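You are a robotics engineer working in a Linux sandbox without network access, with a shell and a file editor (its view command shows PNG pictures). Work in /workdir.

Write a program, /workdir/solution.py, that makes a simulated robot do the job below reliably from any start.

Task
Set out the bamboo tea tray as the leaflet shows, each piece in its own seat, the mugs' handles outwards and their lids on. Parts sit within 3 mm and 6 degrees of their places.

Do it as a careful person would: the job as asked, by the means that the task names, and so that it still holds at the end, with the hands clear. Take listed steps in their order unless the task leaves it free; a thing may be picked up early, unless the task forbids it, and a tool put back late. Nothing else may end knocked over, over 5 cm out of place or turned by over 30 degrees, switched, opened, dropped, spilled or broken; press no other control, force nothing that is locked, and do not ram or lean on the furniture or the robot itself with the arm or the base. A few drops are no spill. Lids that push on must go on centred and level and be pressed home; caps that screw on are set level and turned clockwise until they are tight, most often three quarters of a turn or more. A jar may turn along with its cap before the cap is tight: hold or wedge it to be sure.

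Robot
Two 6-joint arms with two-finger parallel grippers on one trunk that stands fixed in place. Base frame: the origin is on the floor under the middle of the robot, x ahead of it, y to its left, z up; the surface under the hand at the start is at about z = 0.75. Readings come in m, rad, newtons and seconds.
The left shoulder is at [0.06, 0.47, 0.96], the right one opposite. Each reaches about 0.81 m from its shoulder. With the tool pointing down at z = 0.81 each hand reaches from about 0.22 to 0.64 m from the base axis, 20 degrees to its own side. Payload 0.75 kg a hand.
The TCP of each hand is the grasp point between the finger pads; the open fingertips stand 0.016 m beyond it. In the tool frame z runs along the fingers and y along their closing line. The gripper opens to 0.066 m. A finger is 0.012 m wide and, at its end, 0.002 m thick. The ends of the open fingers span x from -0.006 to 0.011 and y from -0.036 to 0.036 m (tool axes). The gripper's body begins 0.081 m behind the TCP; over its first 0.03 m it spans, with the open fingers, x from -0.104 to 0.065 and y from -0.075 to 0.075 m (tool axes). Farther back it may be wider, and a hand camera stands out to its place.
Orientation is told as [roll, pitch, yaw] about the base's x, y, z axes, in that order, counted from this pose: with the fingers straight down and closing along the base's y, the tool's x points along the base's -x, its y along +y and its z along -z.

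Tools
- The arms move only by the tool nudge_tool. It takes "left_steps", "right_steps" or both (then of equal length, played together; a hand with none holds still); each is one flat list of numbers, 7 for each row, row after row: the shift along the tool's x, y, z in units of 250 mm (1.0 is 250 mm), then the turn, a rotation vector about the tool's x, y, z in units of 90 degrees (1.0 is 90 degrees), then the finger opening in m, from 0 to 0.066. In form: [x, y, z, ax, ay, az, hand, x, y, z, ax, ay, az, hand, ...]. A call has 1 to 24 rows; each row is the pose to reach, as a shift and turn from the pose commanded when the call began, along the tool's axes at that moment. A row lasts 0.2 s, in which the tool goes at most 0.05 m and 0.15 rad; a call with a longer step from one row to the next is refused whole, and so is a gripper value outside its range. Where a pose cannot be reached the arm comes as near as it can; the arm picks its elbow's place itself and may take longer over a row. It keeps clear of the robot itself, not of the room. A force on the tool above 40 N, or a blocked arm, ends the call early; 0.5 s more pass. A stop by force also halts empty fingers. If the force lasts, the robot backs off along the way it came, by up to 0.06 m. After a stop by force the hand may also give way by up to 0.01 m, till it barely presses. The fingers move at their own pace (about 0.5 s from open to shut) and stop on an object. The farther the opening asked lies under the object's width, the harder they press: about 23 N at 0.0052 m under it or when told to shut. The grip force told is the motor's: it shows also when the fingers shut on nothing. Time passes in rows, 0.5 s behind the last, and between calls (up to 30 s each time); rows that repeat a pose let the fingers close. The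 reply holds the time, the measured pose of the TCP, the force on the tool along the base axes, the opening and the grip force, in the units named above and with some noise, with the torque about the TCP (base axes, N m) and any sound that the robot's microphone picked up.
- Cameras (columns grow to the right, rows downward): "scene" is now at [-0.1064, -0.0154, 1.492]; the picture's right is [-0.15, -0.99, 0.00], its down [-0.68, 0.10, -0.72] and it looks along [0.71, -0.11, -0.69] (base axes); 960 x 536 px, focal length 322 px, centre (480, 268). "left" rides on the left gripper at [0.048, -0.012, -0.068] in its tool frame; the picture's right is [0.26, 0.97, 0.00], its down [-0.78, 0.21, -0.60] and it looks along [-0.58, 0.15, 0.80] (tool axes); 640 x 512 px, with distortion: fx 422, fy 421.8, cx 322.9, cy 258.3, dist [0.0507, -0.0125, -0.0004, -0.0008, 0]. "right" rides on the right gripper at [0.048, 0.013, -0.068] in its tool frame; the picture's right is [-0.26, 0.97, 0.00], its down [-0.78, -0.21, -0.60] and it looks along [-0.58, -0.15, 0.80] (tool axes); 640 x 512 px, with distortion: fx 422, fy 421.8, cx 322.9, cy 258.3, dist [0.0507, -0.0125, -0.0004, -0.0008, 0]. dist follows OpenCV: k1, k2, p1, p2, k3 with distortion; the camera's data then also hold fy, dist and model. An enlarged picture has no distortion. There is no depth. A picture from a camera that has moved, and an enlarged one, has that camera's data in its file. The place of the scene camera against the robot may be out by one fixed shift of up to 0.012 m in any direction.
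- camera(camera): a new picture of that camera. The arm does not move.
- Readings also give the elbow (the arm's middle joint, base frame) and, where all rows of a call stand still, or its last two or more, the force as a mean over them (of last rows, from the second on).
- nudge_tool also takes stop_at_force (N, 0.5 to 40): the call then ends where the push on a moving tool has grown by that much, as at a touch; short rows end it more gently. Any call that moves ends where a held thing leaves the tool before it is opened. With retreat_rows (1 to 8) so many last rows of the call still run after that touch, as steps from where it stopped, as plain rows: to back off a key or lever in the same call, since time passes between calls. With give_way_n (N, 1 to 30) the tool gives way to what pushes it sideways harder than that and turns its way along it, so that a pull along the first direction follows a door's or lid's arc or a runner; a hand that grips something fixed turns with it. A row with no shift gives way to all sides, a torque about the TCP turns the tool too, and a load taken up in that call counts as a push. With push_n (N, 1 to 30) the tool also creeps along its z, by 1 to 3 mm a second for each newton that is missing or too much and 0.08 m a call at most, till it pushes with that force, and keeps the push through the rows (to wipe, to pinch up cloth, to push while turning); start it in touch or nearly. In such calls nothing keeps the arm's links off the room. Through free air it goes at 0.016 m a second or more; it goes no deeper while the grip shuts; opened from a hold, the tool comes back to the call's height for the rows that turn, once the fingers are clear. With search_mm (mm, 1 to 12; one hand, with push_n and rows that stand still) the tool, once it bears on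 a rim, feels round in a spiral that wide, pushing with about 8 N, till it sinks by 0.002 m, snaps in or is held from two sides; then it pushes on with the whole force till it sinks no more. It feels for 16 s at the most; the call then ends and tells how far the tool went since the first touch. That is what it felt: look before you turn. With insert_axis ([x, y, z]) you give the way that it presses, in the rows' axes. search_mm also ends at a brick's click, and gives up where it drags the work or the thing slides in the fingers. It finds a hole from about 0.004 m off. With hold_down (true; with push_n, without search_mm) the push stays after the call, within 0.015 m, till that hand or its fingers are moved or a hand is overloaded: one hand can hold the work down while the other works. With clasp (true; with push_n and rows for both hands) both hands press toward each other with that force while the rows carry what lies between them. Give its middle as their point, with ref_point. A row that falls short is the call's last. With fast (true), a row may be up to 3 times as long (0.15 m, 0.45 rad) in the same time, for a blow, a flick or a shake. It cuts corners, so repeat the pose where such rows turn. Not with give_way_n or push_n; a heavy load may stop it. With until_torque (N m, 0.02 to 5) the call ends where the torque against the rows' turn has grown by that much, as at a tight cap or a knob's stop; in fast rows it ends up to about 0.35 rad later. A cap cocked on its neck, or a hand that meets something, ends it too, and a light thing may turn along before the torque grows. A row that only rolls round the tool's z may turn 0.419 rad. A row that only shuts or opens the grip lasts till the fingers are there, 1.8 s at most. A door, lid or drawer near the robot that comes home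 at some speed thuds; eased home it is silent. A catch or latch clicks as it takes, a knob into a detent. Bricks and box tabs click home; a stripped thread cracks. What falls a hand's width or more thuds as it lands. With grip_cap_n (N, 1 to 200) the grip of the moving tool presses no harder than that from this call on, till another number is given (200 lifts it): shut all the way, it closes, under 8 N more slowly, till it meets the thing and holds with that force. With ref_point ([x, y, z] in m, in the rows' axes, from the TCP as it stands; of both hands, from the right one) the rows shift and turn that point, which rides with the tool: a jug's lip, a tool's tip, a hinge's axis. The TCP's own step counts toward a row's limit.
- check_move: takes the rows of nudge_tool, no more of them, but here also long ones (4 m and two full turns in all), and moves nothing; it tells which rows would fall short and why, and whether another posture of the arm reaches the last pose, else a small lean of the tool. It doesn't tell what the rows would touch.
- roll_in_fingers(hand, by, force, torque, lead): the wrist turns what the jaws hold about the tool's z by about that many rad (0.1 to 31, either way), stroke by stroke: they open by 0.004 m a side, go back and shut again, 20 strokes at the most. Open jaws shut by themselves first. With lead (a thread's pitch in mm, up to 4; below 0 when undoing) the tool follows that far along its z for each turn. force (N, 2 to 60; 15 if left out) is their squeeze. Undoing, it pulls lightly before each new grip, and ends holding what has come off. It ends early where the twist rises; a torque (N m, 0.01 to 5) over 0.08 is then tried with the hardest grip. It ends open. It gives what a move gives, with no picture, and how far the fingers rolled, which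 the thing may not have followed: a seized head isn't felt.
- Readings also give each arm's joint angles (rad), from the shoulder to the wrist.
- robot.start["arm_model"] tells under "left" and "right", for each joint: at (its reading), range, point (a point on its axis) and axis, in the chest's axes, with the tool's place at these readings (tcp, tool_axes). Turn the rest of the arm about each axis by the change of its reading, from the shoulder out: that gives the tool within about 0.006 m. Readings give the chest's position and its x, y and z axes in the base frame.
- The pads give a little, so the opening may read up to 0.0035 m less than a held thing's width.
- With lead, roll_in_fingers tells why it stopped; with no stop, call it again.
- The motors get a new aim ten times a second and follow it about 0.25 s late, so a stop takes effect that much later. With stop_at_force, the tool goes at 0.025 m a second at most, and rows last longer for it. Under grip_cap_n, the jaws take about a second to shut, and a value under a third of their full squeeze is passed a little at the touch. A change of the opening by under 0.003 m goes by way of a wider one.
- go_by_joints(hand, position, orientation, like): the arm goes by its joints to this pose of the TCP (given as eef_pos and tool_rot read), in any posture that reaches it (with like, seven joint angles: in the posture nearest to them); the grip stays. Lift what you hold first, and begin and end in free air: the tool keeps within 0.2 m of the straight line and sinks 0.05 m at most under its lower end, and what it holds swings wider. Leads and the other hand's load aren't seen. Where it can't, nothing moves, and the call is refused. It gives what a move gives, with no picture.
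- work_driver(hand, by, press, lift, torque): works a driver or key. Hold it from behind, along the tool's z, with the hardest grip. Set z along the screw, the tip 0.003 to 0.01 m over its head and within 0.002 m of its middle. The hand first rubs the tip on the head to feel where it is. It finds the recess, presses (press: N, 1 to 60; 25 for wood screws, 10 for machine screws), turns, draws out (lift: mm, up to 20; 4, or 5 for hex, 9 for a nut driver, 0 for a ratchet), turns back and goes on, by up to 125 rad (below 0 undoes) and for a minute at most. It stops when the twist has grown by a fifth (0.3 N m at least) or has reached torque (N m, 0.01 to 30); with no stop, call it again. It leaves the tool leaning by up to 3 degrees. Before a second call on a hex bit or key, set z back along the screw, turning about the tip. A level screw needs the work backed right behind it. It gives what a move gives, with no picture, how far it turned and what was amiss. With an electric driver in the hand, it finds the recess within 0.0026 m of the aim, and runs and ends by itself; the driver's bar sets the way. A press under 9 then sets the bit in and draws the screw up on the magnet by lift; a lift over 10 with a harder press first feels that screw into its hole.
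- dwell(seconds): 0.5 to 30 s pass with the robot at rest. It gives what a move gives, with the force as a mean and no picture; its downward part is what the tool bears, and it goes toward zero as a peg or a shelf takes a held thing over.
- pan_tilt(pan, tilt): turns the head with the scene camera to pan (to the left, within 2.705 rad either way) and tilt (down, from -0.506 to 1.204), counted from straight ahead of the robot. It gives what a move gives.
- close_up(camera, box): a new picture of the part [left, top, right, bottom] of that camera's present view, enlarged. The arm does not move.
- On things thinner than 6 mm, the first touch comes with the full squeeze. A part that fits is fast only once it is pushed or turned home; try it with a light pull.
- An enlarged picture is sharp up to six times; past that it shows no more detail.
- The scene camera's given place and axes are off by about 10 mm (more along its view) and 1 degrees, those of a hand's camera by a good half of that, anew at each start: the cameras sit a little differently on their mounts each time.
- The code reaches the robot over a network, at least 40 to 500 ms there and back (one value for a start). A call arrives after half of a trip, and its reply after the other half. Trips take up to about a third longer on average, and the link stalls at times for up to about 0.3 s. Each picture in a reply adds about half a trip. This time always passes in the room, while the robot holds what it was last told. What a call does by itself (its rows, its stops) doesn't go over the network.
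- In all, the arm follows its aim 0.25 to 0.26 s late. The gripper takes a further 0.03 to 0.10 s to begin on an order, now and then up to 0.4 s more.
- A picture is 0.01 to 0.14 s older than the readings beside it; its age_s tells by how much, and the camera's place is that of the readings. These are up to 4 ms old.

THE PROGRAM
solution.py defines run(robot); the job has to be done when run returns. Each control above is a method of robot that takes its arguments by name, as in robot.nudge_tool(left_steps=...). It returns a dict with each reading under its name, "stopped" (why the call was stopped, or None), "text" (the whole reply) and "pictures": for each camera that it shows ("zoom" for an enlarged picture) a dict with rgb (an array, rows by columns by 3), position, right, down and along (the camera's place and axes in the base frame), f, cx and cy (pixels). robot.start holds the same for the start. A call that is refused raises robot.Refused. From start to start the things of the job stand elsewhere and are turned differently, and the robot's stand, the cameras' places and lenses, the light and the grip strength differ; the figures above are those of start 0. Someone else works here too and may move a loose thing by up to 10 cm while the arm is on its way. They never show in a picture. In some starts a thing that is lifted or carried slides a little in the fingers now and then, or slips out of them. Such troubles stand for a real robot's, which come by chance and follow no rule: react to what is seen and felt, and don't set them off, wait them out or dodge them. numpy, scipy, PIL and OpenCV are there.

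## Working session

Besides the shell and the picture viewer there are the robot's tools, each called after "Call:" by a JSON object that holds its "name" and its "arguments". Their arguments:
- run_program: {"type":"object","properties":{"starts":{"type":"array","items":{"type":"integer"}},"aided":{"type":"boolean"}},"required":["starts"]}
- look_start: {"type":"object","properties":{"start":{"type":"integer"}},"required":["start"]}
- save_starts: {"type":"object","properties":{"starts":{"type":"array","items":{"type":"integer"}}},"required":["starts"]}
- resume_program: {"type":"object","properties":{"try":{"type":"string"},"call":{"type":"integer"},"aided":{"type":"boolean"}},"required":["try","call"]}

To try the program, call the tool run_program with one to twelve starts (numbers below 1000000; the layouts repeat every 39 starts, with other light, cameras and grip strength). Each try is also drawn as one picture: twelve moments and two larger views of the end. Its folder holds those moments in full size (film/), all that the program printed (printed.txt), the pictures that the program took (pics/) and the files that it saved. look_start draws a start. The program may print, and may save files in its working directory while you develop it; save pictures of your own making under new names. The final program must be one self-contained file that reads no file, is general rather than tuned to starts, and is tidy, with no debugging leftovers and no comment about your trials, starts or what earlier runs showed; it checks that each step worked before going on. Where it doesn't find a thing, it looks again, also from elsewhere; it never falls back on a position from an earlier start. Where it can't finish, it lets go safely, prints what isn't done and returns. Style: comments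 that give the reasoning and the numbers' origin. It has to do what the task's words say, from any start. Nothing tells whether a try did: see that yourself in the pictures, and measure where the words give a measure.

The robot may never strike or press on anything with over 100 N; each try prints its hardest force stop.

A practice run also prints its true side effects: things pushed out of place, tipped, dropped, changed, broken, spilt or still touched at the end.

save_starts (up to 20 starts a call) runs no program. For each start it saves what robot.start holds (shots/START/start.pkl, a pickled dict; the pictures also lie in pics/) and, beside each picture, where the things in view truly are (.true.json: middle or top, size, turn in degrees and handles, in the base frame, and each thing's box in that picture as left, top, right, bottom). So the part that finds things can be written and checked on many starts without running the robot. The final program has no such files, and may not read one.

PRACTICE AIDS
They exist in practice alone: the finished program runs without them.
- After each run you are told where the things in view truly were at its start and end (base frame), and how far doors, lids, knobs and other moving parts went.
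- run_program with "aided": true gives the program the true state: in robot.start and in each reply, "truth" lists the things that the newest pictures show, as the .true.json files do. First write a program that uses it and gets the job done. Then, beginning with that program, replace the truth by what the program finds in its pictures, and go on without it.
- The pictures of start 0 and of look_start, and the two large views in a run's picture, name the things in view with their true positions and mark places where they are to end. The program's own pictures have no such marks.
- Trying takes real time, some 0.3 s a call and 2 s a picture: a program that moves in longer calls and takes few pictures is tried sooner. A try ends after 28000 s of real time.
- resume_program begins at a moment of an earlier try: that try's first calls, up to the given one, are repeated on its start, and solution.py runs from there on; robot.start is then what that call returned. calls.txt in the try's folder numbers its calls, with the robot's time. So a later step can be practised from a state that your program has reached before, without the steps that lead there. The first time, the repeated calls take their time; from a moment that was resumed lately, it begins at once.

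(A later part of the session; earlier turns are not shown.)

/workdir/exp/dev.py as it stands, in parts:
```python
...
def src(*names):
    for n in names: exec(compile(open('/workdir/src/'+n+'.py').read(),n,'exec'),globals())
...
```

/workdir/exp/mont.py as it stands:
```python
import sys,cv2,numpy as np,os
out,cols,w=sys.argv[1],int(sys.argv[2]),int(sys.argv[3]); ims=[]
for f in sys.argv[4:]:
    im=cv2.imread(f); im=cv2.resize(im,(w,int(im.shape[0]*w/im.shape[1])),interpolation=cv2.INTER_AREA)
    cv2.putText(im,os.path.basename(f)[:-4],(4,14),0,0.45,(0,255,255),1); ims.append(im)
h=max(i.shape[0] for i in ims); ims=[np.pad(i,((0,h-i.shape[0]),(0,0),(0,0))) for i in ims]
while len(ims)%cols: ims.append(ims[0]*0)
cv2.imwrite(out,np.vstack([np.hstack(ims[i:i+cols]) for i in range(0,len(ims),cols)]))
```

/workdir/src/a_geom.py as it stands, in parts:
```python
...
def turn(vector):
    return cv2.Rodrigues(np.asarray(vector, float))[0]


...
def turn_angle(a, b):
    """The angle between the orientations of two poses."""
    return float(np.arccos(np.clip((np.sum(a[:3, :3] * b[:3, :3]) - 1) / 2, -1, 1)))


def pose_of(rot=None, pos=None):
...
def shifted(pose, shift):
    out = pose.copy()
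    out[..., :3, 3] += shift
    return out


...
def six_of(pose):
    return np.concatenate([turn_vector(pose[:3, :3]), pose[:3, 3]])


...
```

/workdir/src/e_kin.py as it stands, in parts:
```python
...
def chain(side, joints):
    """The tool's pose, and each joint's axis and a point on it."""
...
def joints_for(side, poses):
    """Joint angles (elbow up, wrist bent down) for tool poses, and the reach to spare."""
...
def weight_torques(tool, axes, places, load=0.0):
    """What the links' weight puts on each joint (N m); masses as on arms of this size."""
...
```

View /workdir/tmp/a.png

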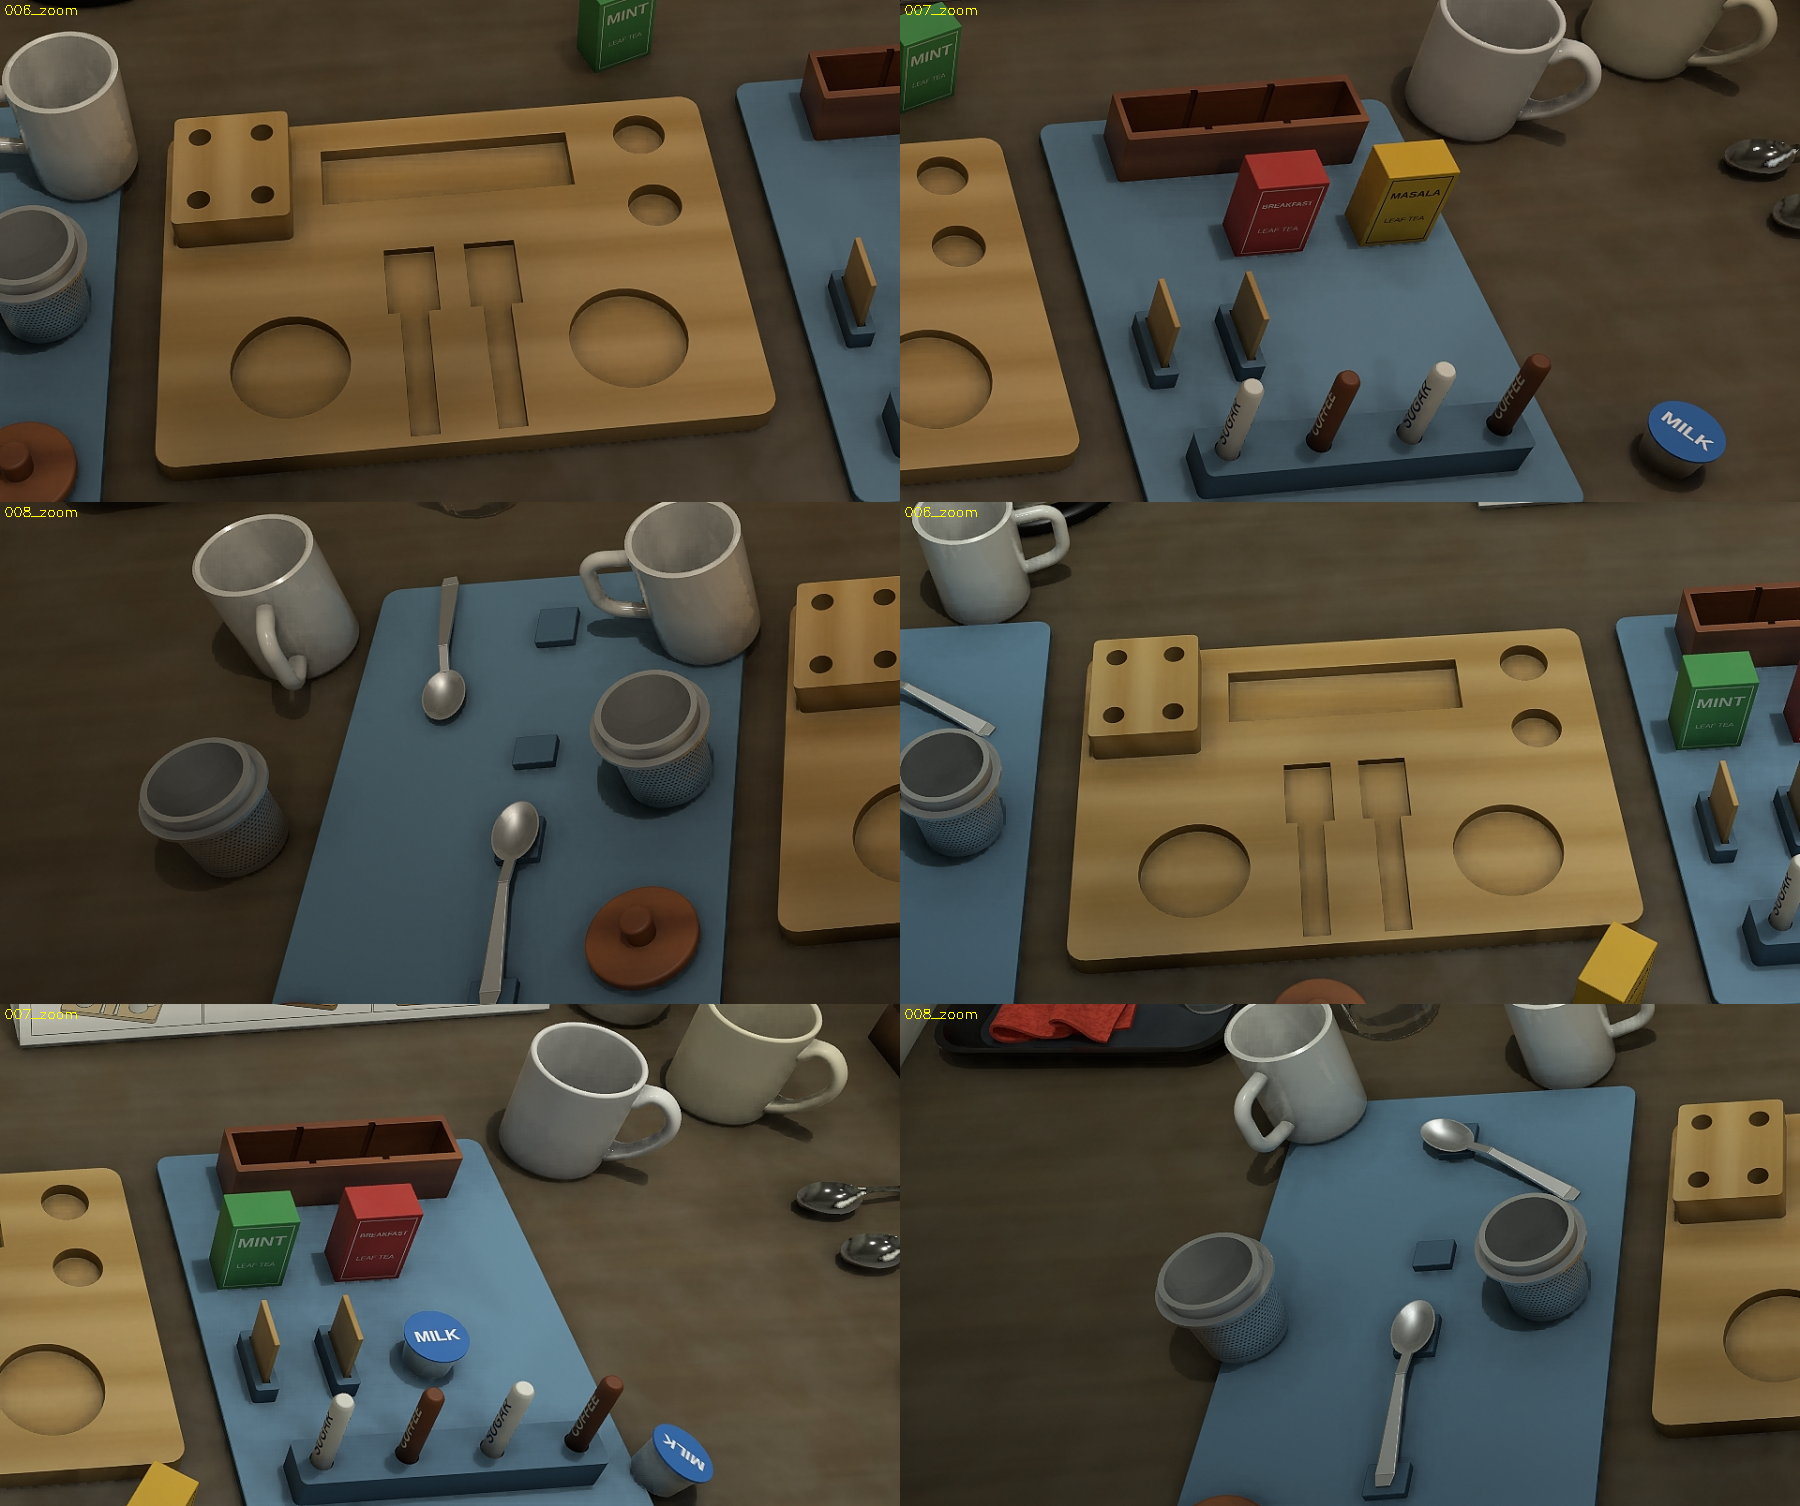

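```bash
cd /workdir && cat > solution.py <<'EOF'
exec(open('/workdir/exp/dev.py').read(),globals()); src('a_geom','e_kin')
import pickle
def sagband(side,q):
    t=weight_torques(*chain(side,q))
    return (np.array([0,1.1,0,0,-1,0])+np.array([0,3.28,2.4,10,9,20])*t)*1e-3,(np.array([2.5,8,3,3,3.5,4.5])+np.array([0,1.55,1.8,5,5,0])*np.abs(t))*1e-3
def tool(p,yaw=0,tilt=0,az=0): return pose_of(turn(az*Z)@turn(-tilt*Y)@turn((yaw-az)*Z)@FINGERS_DOWN,p)
class A:
    def __init__(s,robot,side): s.r,s.side=robot,side; s.w=0.066
    def go(s,T):
        r=s.r.go_by_joints(hand=s.side,position=T[:3,3].tolist(),orientation=Rotation.from_matrix(T[:3,:3]@FINGERS_DOWN).as_euler('xyz').tolist()); s.cmd=T.copy(); s.aim=joints_for(s.side,T)[0]; return r
    def play(s,q,step=0.03,**kw):
        n=1
        while True:
            Ts=[chain(s.side,s.aim+(q-s.aim)*i/n)[0] for i in range(n+1)]
            if max(max(np.linalg.norm(a[:3,3]-b[:3,3])/step,turn_angle(a,b)/0.1) for a,b in zip(Ts,Ts[1:]))<1: break
            n+=1
        Ts=Ts[1:]
        for k in range(0,len(Ts),12):
            rows=[]
            for T in Ts[k:k+12]: d=six_of(inv(s.cmd)@T); rows+=list(d[3:]/.25)+list(d[:3]/(np.pi/2))+[s.w]
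            r=s.r.nudge_tool(**{s.side+'_steps':[float(x) for x in rows]},**kw); s.cmd=T
        s.aim=q; return r
    def to(s,T,**kw): return s.play(joints_for(s.side,T)[0],**kw)
def run(robot):
    out=open('near.txt','w')
    R=A(robot,'right'); Lf=A(robot,'left')
    tray=np.array([t['centre'] for t in robot.start['truth'] if 'bamboo' in t['name']][0]) if isinstance(robot.start['truth'],list) else None
    if tray is None:
        tt=robot.start['truth']; print(type(tt),list(tt)[:5],file=out); out.flush()
        tt=tt.get('things',tt); tray=np.array([t['centre'] for t in tt if 'bamboo' in t['name']][0])
    Lf.go(tool([0.2,0.55,1.1])); R.go(tool([0.2,-0.62,1.1]))
    robot.pan_tilt(pan=float(np.arctan2(tray[1],tray[0]+0.1)),tilt=0.85)
    r=robot.camera(camera='scene'); p=r['pictures']['scene']; TR=[r.get('truth')]
    def zoom(P,f,asp=None):
        d=np.array(P)-p['position']; z=d@p['along']; u=p['cx']+p['f']*(d@p['right'])/z; v=p['cy']+p['f']*(d@p['down'])/z
        a=480*p['f']/f; b=a*(asp or 536/960)
        r=robot.close_up(camera='scene',box=[int(u-a),int(v-b),int(u+a),int(v+b)]); TR.append(r.get('truth')); return r['pictures']['zoom']
    for y in (0,0.38,-0.38): zoom([tray[0]-0.02,tray[1]+y,0.78],1200)
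    z=zoom([tray[0]-0.02,tray[1],0.78],1600,1.0); print('square box ->',z['rgb'].shape,z['f'],file=out)
    pickle.dump(TR,open('truth.pkl','wb'))
    if abs(tray[0]-0.54)<0.01 and 0:
        return
    if abs(tray[0]-0.54)<0.01:
      for tilt,dz in ((0.9,0.035),):
        A1=tool([0.36,0.0,0.95],1.0,tilt,1.0); A2=tool([0.36,0.0,0.95+dz],-1.0,tilt,-1.0); R.w=0.012; Lf.w=0.03
        r=R.to(A1@pose_of(None,[0,0,-0.014])); print(r['text'][:300],file=out)
        Lf.to(shifted(A2@pose_of(None,[0,0,-0.15]),0.05*Z))
        for back in (0.12,0.08,0.05,0.03,0.015,0.0):
            T=A2@pose_of(None,[0,0,-back-0.014]); r=Lf.to(T); print(back,r['stopped'],(np.array(r['left_eef_pos'])-T[:3,3]).round(4),r['left_wrist_force'],[k for k in r if k not in robot.start],file=out)
        print(r['text'][:1200],file=out)
        robot.camera(camera='left'); zoom([0.36,0,0.97],1200)
        Lf.to(A2@pose_of(None,[0,0,-0.12]))
    if abs(tray[0]-0.59)<0.01:
        # stop semantics on the empty left mug pocket
        Lf.w=0.0; P=np.array([tray[0]-0.062,tray[1]+0.096,0.754]); T=tool(P+[0,0,0.15],-0.5); Lf.to(T); T=tool(P+[0,0,0.06],-0.5); Lf.to(T)
        for k,kw in enumerate([dict(stop_at_force=6),dict(stop_at_force=12)]):
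            r=Lf.to(tool(P+[0,0,0.0],-0.5),step=0.006,**kw); print('STOP',r['text'][:900],file=out)
            for i in range(2):
                r=robot.nudge_tool(left_steps=[0,0,-0.04/.25,0,0,0,0.0]*2); print('up',r['left_eef_pos'],r['left_tool_rot'],r['left_wrist_force'],file=out)
            try: print(robot.check_move(left_steps=[0,0,0,0,0,0,0.0])['text'][:400],file=out)
            except Exception as e: print(e,file=out)
            try: r=Lf.go(T); print('sync',r['left_eef_pos'],T[:3,3],r['time'],file=out)
            except Exception as e: print(e,file=out); break
    out.close()
EOF
```

```text
(no output)
```

Call:
{"name": "run_program", "arguments": {"starts": [0,5,9,11,14,17,18], "aided": true}}

```text
start 0: the program ran to its end; ended at 32 s after 22 calls; force stops 0; side effects: none; picture: runs/007_start0/film.png
truly, at the start (base frame, m): bamboo tea tray middle [0.54, 0.005, 0.77], turned -90.0 degrees; infuser mug middle [0.643, 0.481, 0.794], turned 110.0 degrees; tea infuser middle [0.523, 0.533, 0.782], turned 150.0 degrees; wooden mug lid middle [0.358, 0.243, 0.77], turned 158.0 degrees; tray spoon middle [0.437, 0.302, 0.764], turned 9.0 degrees; infuser mug middle [0.646, 0.246, 0.801], turned 0.0 degrees; tea infuser middle [0.407, 0.452, 0.787], turned 39.0 degrees; wooden mug lid middle [0.371, -0.012, 0.764], turned -171.0 degrees; tray spoon middle [0.615, 0.322, 0.771], turned -90.0 degrees; tea organiser middle [0.64, -0.312, 0.778], turned -90.0 degrees; divider middle [0.485, -0.222, 0.784], turned -90.0 degrees; milk portion middle [0.485, -0.33, 0.771], turned -90.0 degrees; divider middle [0.485, -0.272, 0.784], turned -90.0 degrees; milk portion middle [0.485, -0.4, 0.771], turned -90.0 degrees; breakfast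 tea carton middle [0.701, -0.148, 0.782], turned 21.0 degrees; masala tea carton middle [0.399, -0.473, 0.763], turned -136.0 degrees
truly, at the end (base frame, m): bamboo tea tray middle [0.54, 0.005, 0.77], turned -90.0 degrees; infuser mug middle [0.643, 0.481, 0.794], turned 110.0 degrees; tea infuser middle [0.523, 0.533, 0.782], turned 150.0 degrees; wooden mug lid middle [0.358, 0.243, 0.77], turned 158.0 degrees; tray spoon middle [0.437, 0.302, 0.764], turned 9.0 degrees; infuser mug middle [0.646, 0.246, 0.801], turned 0.0 degrees; tea infuser middle [0.407, 0.452, 0.787], turned 39.0 degrees; wooden mug lid middle [0.371, -0.012, 0.764], turned -171.0 degrees; tray spoon middle [0.615, 0.322, 0.771], turned -90.0 degrees; tea organiser middle [0.64, -0.312, 0.778], turned -90.0 degrees; divider middle [0.485, -0.222, 0.784], turned -90.0 degrees; milk portion middle [0.485, -0.33, 0.771], turned -90.0 degrees; divider middle [0.485, -0.272, 0.784], turned -90.0 degrees; milk portion middle [0.485, -0.4, 0.771], turned -90.0 degrees; breakfast tea carton middle [0.701, -0.148, 0.782], turned 21.0 degrees; masala tea carton middle [0.399, -0.473, 0.763], turned -136.0 degrees

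start 5: the program ran to its end; ended at 28 s after 22 calls; force stops 0; side effects: none; picture: runs/007_start5/film.png
truly, at the start (base frame, m): bamboo tea tray middle [0.59, 0.105, 0.77], turned -90.0 degrees; infuser mug middle [0.708, 0.521, 0.801], turned 110.0 degrees; tea infuser middle [0.598, 0.567, 0.782], turned 170.0 degrees; wooden mug lid middle [0.449, 0.549, 0.77], turned -64.0 degrees; tray spoon middle [0.463, 0.391, 0.766], turned 61.0 degrees; infuser mug middle [0.696, 0.346, 0.801], turned 0.0 degrees; tea infuser middle [0.399, 0.223, 0.782], turned 47.0 degrees; wooden mug lid middle [0.411, 0.119, 0.764], turned -42.0 degrees; tray spoon middle [0.665, 0.422, 0.771], turned -90.0 degrees; tea organiser middle [0.69, -0.212, 0.778], turned -90.0 degrees; divider middle [0.535, -0.122, 0.784], turned -90.0 degrees; milk portion middle [0.535, -0.23, 0.771], turned -90.0 degrees; divider middle [0.535, -0.172, 0.784], turned -90.0 degrees; milk portion middle [0.45, -0.341, 0.768], turned 11.0 degrees; breakfast tea carton middle [0.615, -0.212, 0.79], turned -90.0 degrees; masala tea carton middle [0.615, -0.29, 0.79], turned -90.0 degrees
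truly, at the end (base frame, m): bamboo tea tray middle [0.59, 0.105, 0.77], turned -90.0 degrees; infuser mug middle [0.708, 0.521, 0.801], turned 110.0 degrees; tea infuser middle [0.598, 0.567, 0.782], turned 170.0 degrees; wooden mug lid middle [0.449, 0.549, 0.77], turned -64.0 degrees; tray spoon middle [0.463, 0.391, 0.766], turned 61.0 degrees; infuser mug middle [0.696, 0.346, 0.801], turned 0.0 degrees; tea infuser middle [0.399, 0.223, 0.782], turned 47.0 degrees; wooden mug lid middle [0.411, 0.119, 0.764], turned -42.0 degrees; tray spoon middle [0.665, 0.422, 0.771], turned -90.0 degrees; tea organiser middle [0.69, -0.212, 0.778], turned -90.0 degrees; divider middle [0.535, -0.122, 0.784], turned -90.0 degrees; milk portion middle [0.535, -0.23, 0.771], turned -90.0 degrees; divider middle [0.535, -0.172, 0.784], turned -90.0 degrees; milk portion middle [0.45, -0.341, 0.768], turned 11.0 degrees; breakfast tea carton middle [0.615, -0.212, 0.79], turned -90.0 degrees; masala tea carton middle [0.615, -0.29, 0.79], turned -90.0 degrees

start 9: the program ran to its end; ended at 7 s after 8 calls; force stops 0; side effects: none; picture: runs/007_start9/film.png
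truly, at the start (base frame, m): bamboo tea tray middle [0.44, -0.045, 0.77], turned -90.0 degrees; infuser mug middle [0.546, 0.348, 0.801], turned 0.0 degrees; tea infuser middle [0.427, 0.348, 0.79], turned -90.0 degrees; wooden mug lid middle [0.325, 0.348, 0.772], turned -90.0 degrees; tray spoon middle [0.355, 0.272, 0.771], turned -90.0 degrees; infuser mug middle [0.638, 0.198, 0.796], turned -75.0 degrees; tea infuser middle [0.291, 0.471, 0.782], turned 150.0 degrees; wooden mug lid middle [0.261, 0.091, 0.764], turned -10.0 degrees; tray spoon middle [0.463, 0.439, 0.756], turned 64.0 degrees; tea organiser middle [0.54, -0.362, 0.778], turned -90.0 degrees; divider middle [0.385, -0.272, 0.784], turned -90.0 degrees; milk portion middle [0.385, -0.38, 0.771], turned -90.0 degrees; divider middle [0.385, -0.322, 0.784], turned -90.0 degrees; milk portion middle [0.294, -0.513, 0.767], turned 3.0 degrees; breakfast tea carton middle [0.597, -0.216, 0.782], turned 129.0 degrees; masala tea carton middle [0.465, -0.44, 0.79], turned -90.0 degrees
truly, at the end (base frame, m): bamboo tea tray middle [0.44, -0.045, 0.77], turned -90.0 degrees; infuser mug middle [0.546, 0.348, 0.801], turned 0.0 degrees; tea infuser middle [0.427, 0.348, 0.79], turned -90.0 degrees; wooden mug lid middle [0.325, 0.348, 0.772], turned -90.0 degrees; tray spoon middle [0.355, 0.272, 0.771], turned -90.0 degrees; infuser mug middle [0.638, 0.198, 0.796], turned -75.0 degrees; tea infuser middle [0.291, 0.471, 0.782], turned 150.0 degrees; wooden mug lid middle [0.261, 0.091, 0.764], turned -10.0 degrees; tray spoon middle [0.463, 0.439, 0.756], turned 64.0 degrees; tea organiser middle [0.54, -0.362, 0.778], turned -90.0 degrees; divider middle [0.385, -0.272, 0.784], turned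 -90.0 degrees; milk portion middle [0.385, -0.38, 0.771], turned -90.0 degrees; divider middle [0.385, -0.322, 0.784], turned -90.0 degrees; milk portion middle [0.294, -0.513, 0.767], turned 3.0 degrees; breakfast tea carton middle [0.597, -0.216, 0.782], turned 129.0 degrees; masala tea carton middle [0.465, -0.44, 0.79], turned -90.0 degrees

start 11: the program ran to its end; ended at 9 s after 8 calls; force stops 0; side effects: none; picture: runs/007_start11/film.png
truly, at the start (base frame, m): bamboo tea tray middle [0.49, 0.005, 0.77], turned -90.0 degrees; infuser mug middle [0.605, 0.449, 0.799], turned -37.0 degrees; tea infuser middle [0.477, 0.424, 0.79], turned -10.0 degrees; wooden mug lid middle [0.342, 0.431, 0.772], turned 32.0 degrees; tray spoon middle [0.294, 0.18, 0.756], turned 167.0 degrees; infuser mug middle [0.691, 0.213, 0.796], turned -81.0 degrees; tea infuser middle [0.486, 0.253, 0.79], turned -94.0 degrees; wooden mug lid middle [0.367, 0.297, 0.772], turned 57.0 degrees; tray spoon middle [0.593, 0.308, 0.764], turned -6.0 degrees; tea organiser middle [0.59, -0.312, 0.778], turned -90.0 degrees; divider middle [0.435, -0.222, 0.784], turned -90.0 degrees; milk portion middle [0.662, -0.084, 0.763], turned -48.0 degrees; divider middle [0.435, -0.272, 0.784], turned -90.0 degrees; milk portion middle [0.321, -0.048, 0.763], turned -142.0 degrees; breakfast tea carton middle [0.515, -0.312, 0.79], turned -90.0 degrees; masala tea carton middle [0.355, -0.531, 0.782], turned 39.0 degrees
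truly, at the end (base frame, m): bamboo tea tray middle [0.49, 0.005, 0.77], turned -90.0 degrees; infuser mug middle [0.605, 0.449, 0.799], turned -37.0 degrees; tea infuser middle [0.477, 0.424, 0.79], turned -10.0 degrees; wooden mug lid middle [0.342, 0.431, 0.772], turned 32.0 degrees; tray spoon middle [0.294, 0.18, 0.756], turned 167.0 degrees; infuser mug middle [0.691, 0.213, 0.796], turned -81.0 degrees; tea infuser middle [0.486, 0.253, 0.79], turned -94.0 degrees; wooden mug lid middle [0.367, 0.297, 0.772], turned 57.0 degrees; tray spoon middle [0.593, 0.308, 0.764], turned -6.0 degrees; tea organiser middle [0.59, -0.312, 0.778], turned -90.0 degrees; divider middle [0.435, -0.222, 0.784], turned -90.0 degrees; milk portion middle [0.662, -0.084, 0.763], turned -48.0 degrees; divider middle [0.435, -0.272, 0.784], turned -90.0 degrees; milk portion middle [0.321, -0.048, 0.763], turned -142.0 degrees; breakfast tea carton middle [0.515, -0.312, 0.79], turned -90.0 degrees; masala tea carton middle [0.355, -0.531, 0.782], turned 39.0 degrees

start 14: the program ran to its end; ended at 7 s after 8 calls; force stops 0; side effects: none; picture: runs/007_start14/film.png
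truly, at the start (base frame, m): bamboo tea tray middle [0.49, -0.095, 0.77], turned -90.0 degrees; infuser mug middle [0.613, 0.273, 0.801], turned 25.0 degrees; tea infuser middle [0.548, 0.147, 0.79], turned 65.0 degrees; wooden mug lid middle [0.375, 0.298, 0.772], turned -90.0 degrees; tray spoon middle [0.333, 0.199, 0.763], turned 122.0 degrees; infuser mug middle [0.705, 0.122, 0.788], turned 33.0 degrees; tea infuser middle [0.313, -0.127, 0.782], turned -115.0 degrees; wooden mug lid middle [0.502, 0.427, 0.764], turned -131.0 degrees; tray spoon middle [0.375, 0.387, 0.756], turned -76.0 degrees; tea organiser middle [0.59, -0.412, 0.778], turned -90.0 degrees; divider middle [0.435, -0.322, 0.784], turned -90.0 degrees; milk portion middle [0.435, -0.43, 0.771], turned -90.0 degrees; divider middle [0.435, -0.372, 0.784], turned -90.0 degrees; milk portion middle [0.326, -0.584, 0.763], turned -109.0 degrees; breakfast tea carton middle [0.515, -0.412, 0.79], turned -90.0 degrees; masala tea carton middle [0.515, -0.49, 0.79], turned -90.0 degrees
truly, at the end (base frame, m): bamboo tea tray middle [0.49, -0.095, 0.77], turned -90.0 degrees; infuser mug middle [0.613, 0.273, 0.801], turned 25.0 degrees; tea infuser middle [0.548, 0.147, 0.79], turned 65.0 degrees; wooden mug lid middle [0.375, 0.298, 0.772], turned -90.0 degrees; tray spoon middle [0.333, 0.199, 0.763], turned 122.0 degrees; infuser mug middle [0.705, 0.122, 0.788], turned 33.0 degrees; tea infuser middle [0.313, -0.127, 0.782], turned -115.0 degrees; wooden mug lid middle [0.502, 0.427, 0.764], turned -131.0 degrees; tray spoon middle [0.375, 0.387, 0.756], turned -76.0 degrees; tea organiser middle [0.59, -0.412, 0.778], turned -90.0 degrees; divider middle [0.435, -0.322, 0.784],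 turned -90.0 degrees; milk portion middle [0.435, -0.43, 0.771], turned -90.0 degrees; divider middle [0.435, -0.372, 0.784], turned -90.0 degrees; milk portion middle [0.326, -0.584, 0.763], turned -109.0 degrees; breakfast tea carton middle [0.515, -0.412, 0.79], turned -90.0 degrees; masala tea carton middle [0.515, -0.49, 0.79], turned -90.0 degrees

start 17: the program ran to its end; ended at 7 s after 8 calls; force stops 0; side effects: none; picture: runs/007_start17/film.png
truly, at the start (base frame, m): bamboo tea tray middle [0.424, -0.057, 0.77], turned -88.0 degrees; infuser mug middle [0.532, 0.305, 0.801], turned -86.0 degrees; tea infuser middle [0.427, 0.348, 0.79], turned -90.0 degrees; wooden mug lid middle [0.297, 0.379, 0.772], turned 157.0 degrees; tray spoon middle [0.355, 0.272, 0.771], turned -90.0 degrees; infuser mug middle [0.547, 0.177, 0.801], turned -1.0 degrees; tea infuser middle [0.417, 0.178, 0.79], turned 34.0 degrees; wooden mug lid middle [0.269, 0.193, 0.772], turned -48.0 degrees; tray spoon middle [0.474, 0.427, 0.756], turned -107.0 degrees; tea organiser middle [0.54, -0.362, 0.778], turned -90.0 degrees; divider middle [0.385, -0.272, 0.784], turned -90.0 degrees; milk portion middle [0.252, -0.153, 0.763], turned -56.0 degrees; divider middle [0.385, -0.322, 0.784], turned -90.0 degrees; milk portion middle [0.385, -0.45, 0.771], turned -90.0 degrees; breakfast tea carton middle [0.268, -0.571, 0.782], turned 20.0 degrees; masala tea carton middle [0.465, -0.44, 0.79], turned -90.0 degrees
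truly, at the end (base frame, m): bamboo tea tray middle [0.424, -0.057, 0.77], turned -88.0 degrees; infuser mug middle [0.532, 0.305, 0.801], turned -86.0 degrees; tea infuser middle [0.427, 0.348, 0.79], turned -90.0 degrees; wooden mug lid middle [0.297, 0.379, 0.772], turned 157.0 degrees; tray spoon middle [0.355, 0.272, 0.771], turned -90.0 degrees; infuser mug middle [0.547, 0.177, 0.801], turned -1.0 degrees; tea infuser middle [0.417, 0.178, 0.79], turned 34.0 degrees; wooden mug lid middle [0.269, 0.193, 0.772], turned -48.0 degrees; tray spoon middle [0.474, 0.427, 0.756], turned -107.0 degrees; tea organiser middle [0.54, -0.362, 0.778], turned -90.0 degrees; divider middle [0.385, -0.272, 0.784], turned -90.0 degrees; milk portion middle [0.252, -0.153, 0.763], turned -56.0 degrees; divider middle [0.385, -0.322, 0.784], turned -90.0 degrees; milk portion middle [0.385, -0.45, 0.771], turned -90.0 degrees; breakfast tea carton middle [0.268, -0.571, 0.782], turned 20.0 degrees; masala tea carton middle [0.465, -0.44, 0.79], turned -90.0 degrees

start 18: the program ran to its end; ended at 7 s after 8 calls; force stops 0; side effects: none; picture: runs/007_start18/film.png
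truly, at the start (base frame, m): bamboo tea tray middle [0.44, 0.005, 0.77], turned -90.0 degrees; infuser mug middle [0.546, 0.398, 0.801], turned 0.0 degrees; tea infuser middle [0.567, 0.53, 0.782], turned 168.0 degrees; wooden mug lid middle [0.305, 0.43, 0.772], turned 115.0 degrees; tray spoon middle [0.307, 0.245, 0.764], turned 91.0 degrees; infuser mug middle [0.546, 0.246, 0.801], turned 0.0 degrees; tea infuser middle [0.405, 0.41, 0.79], turned -70.0 degrees; wooden mug lid middle [0.244, 0.084, 0.764], turned -51.0 degrees; tray spoon middle [0.515, 0.322, 0.771], turned -90.0 degrees; tea organiser middle [0.641, -0.078, 0.77], turned -71.0 degrees; divider middle [0.385, -0.222, 0.784], turned -90.0 degrees; milk portion middle [0.28, -0.156, 0.763], turned -103.0 degrees; divider middle [0.385, -0.272, 0.784], turned -90.0 degrees; milk portion middle [0.301, -0.498, 0.763], turned 168.0 degrees; breakfast tea carton middle [0.465, -0.312, 0.79], turned -90.0 degrees; masala tea carton middle [0.465, -0.39, 0.79], turned -90.0 degrees
truly, at the end (base frame, m): bamboo tea tray middle [0.44, 0.005, 0.77], turned -90.0 degrees; infuser mug middle [0.546, 0.398, 0.801], turned 0.0 degrees; tea infuser middle [0.567, 0.53, 0.782], turned 168.0 degrees; wooden mug lid middle [0.305, 0.43, 0.772], turned 115.0 degrees; tray spoon middle [0.307, 0.245, 0.764], turned 91.0 degrees; infuser mug middle [0.546, 0.246, 0.801], turned 0.0 degrees; tea infuser middle [0.405, 0.41, 0.79], turned -70.0 degrees; wooden mug lid middle [0.244, 0.084, 0.764], turned -51.0 degrees; tray spoon middle [0.515, 0.322, 0.771], turned -90.0 degrees; tea organiser middle [0.641, -0.078, 0.77], turned -71.0 degrees; divider middle [0.385, -0.222, 0.784], turned -90.0 degrees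; milk portion middle [0.28, -0.156, 0.763], turned -103.0 degrees; divider middle [0.385, -0.272, 0.784], turned -90.0 degrees; milk portion middle [0.301, -0.498, 0.763], turned 168.0 degrees; breakfast tea carton middle [0.465, -0.312, 0.79], turned -90.0 degrees; masala tea carton middle [0.465, -0.39, 0.79], turned -90.0 degrees
```

```bash
cd /workdir && cat runs/007_start0/near.txt runs/007_start5/near.txt; ls runs/007_start0/pics; python3 exp/mont.py tmp/a.png 3 620 runs/007_start14/pics/00[567]_zoom.png runs/007_start11/pics/00[567]_zoom.png runs/007_start5/pics/00[567]_zoom.png runs/007_start0/pics/02*.png
```

```text
square box -> (536, 960, 3) 894.8
time: 17.4
left_eef_pos: [0.2016, 0.5506, 1.0965]
left_tool_rot: [-0.005, 0.014, -0.002]
left_wrist_force: [3.0, 2.5, 0.4]
left_torque: [-0.02, -0.05, 0.01]
left_width: 0.066
left_grip_force: 0.1
left_joint angles: [-0.515, -0.628, 0.0, 2.004, -0.002, 1.784, -0.518]
left_elbow: [-0.0515, 0.4094, 1.2
0.12 None [ 0.0008 -0.0003  0.0025] [-0.1, 0.8, 3.7] ["left joints allow a turn about the tool's z of"]
0.08 None [-0.0013  0.0014 -0.0052] [-3.4, 7.4, -0.6] ["left joints allow a turn about the tool's z of"]
0.05 None [-0.0029  0.0034 -0.0071] [-3.5, 5.9, 0.1] ["left joints allow a turn about the tool's z of"]
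0.03 None [-0.0034  0.0035 -0.0082] [-3.8, 5.0, 1.1] ["left joints allow a turn about the tool's z of"]
0.015 None [-0.0033  0.0031 -0.0082] [-5.1, 5.3, 0.8] ["left joints allow a turn about the tool's z of"]
0.0 None [-0.0034  0.0036 -0.0076] [-3.6, 6.3, 0.8] ["left joints allow a turn about the tool's z of"]
time: 29.8
left_eef_pos: [0.3507, 0.0128, 0.9861]
left_tool_rot: [0.0, -0.878, -1.0]
left_wrist_force: [-3.6, 6.3, 0.8]
left_torque: [0.18, 0.17, 0.03]
left_width: 0.0299
left_grip_force: 0.1
left_joint angles: [1.005, 0.197, 0.0, 1.817, -0.014, 0.251, 0.016]
left_elbow: [0.1217, 0.3692, 1.2404]
right_eef_pos: [0.3555, -0.0145, 0.9494]
right_tool_rot: [0.005, -0.88, 0.997]
right_wrist_force: [-1.1, -2.5, 1.8]
right_torque: [-0.13, 0.08, -0.01]
right_width: 0.0122
right_grip_force: 0.0
right_joint angles: [0.991, 0.258, 0.0, 1.868, 0.07, 0.136, -0.073]
right_elbow: [0.1336, -0.3551, 1.2354]
left joints allow a turn about the tool's z of: [3.142, -2.967]
chest position: [0.0001, -0.0, 0.9598]
chest axes: [[1.0, 0.0, 0.0], [0.0, 1.0, 0.0], [0.0, 0.0, 1.0]]
head pan, tilt: [0.005, 0.848]
square box -> (536, 960, 3) 893.3
STOP time: 18.7
left_eef_pos: [0.5289, 0.2026, 0.7739]
left_tool_rot: [0.0, 0.007, -0.498]
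left_wrist_force: [-7.1, 3.8, -0.2]
left_torque: [-0.1, -0.17, -0.02]
left_width: 0.0
left_grip_force: 25.0
left_joint angles: [0.518, 0.888, 0.0, 1.129, 0.0, 1.133, 0.019]
left_elbow: [0.2959, 0.3359, 1.1065]
right_eef_pos: [0.2013, -0.6215, 1.0953]
right_tool_rot: [0.012, 0.01, 0.0]
right_wrist_force: [1.1, -0.1, 0.2]
right_torque: [-0.06, 0.05, -0.05]
right_width: 0.0658
right_grip_force: 0.1
right_joint angles: [-0.82, -0.482, 0.0, 1.913, 0.0, 1.728, -0.82]
right_elbow: [-0.0001, -0.407, 1.2501]
left joints allow a turn about the tool's z of: [2.967, -2.967]
chest position: [0.0, -0.0001, 0.96]
chest axes: [[1.0, 0.0, 0.0], [0.0, 1.0, 0.0], [0.0, 0.0, 1.0]]
head pan, tilt: [0.152, 0.852]
stopped in row 9 (left hand): the force on the tool changed by as much as was asked; the commanded pose now lies 
up [0.5234, 0.2055, 0.7958] [0.0, 0.042, -0.498] [-0.7, -0.3, -4.4]
up [0.524, 0.2049, 0.8352] [0.0, 0.042, -0.498] [-0.9, 0.6, -5.4]
every row is in reach
sync [0.5278, 0.2027, 0.8122] [0.528 0.201 0.814] 21.9
STOP time: 24.6
left_eef_pos: [0.5293, 0.2012, 0.7736]
left_tool_rot: [0.0, 0.0, -0.497]
left_wrist_force: [-2.7, 0.7, 0.1]
left_torque: [-0.08, -0.21, 0.02]
left_width: 0.0
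left_grip_force: 25.0
left_joint angles: [0.52, 0.887, 0.0, 1.133, 0.0, 1.124, 0.021]
left_elbow: [0.296, 0.3363, 1.1061]
right_eef_pos: [0.2012, -0.6216, 1.0953]
right_tool_rot: [0.012, 0.01, 0.0]
right_wrist_force: [0.4, -0.2, -0.2]
right_torque: [-0.01, 0.03, -0.02]
right_width: 0.0658
right_grip_force: 0.1
right_joint angles: [-0.82, -0.482, 0.0, 1.913, 0.0, 1.728, -0.82]
right_elbow: [-0.0001, -0.407, 1.2501]
left joints allow a turn about the tool's z of: [2.967, -2.967]
chest position: [0.0, -0.0001, 0.96]
chest axes: [[1.0, 0.0, 0.0], [0.0, 1.0, 0.0], [0.0, 0.0, 1.0]]
head pan, tilt: [0.152, 0.852]
stopped in row 10 (left hand): the force on the tool changed by as much as was asked; the commanded pose now lies on 
up [0.5231, 0.2046, 0.796] [0.0, 0.036, -0.497] [-1.0, 1.1, -4.5]
up [0.5245, 0.2035, 0.8349] [0.0, 0.038, -0.499] [-0.5, -0.5, -5.1]
every row is in reach
sync [0.5274, 0.202, 0.8122] [0.528 0.201 0.814] 27.8
000_left.json
000_left.png
000_right.json
000_right.png
000_scene.json
000_scene.png
005_scene.json
005_scene.png
006_zoom.json
006_zoom.png
007_zoom.json
007_zoom.png
008_zoom.json
008_zoom.png
009_zoom.json
009_zoom.png
024_left.json
024_left.png
025_zoom.json
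025_zoom.png
```

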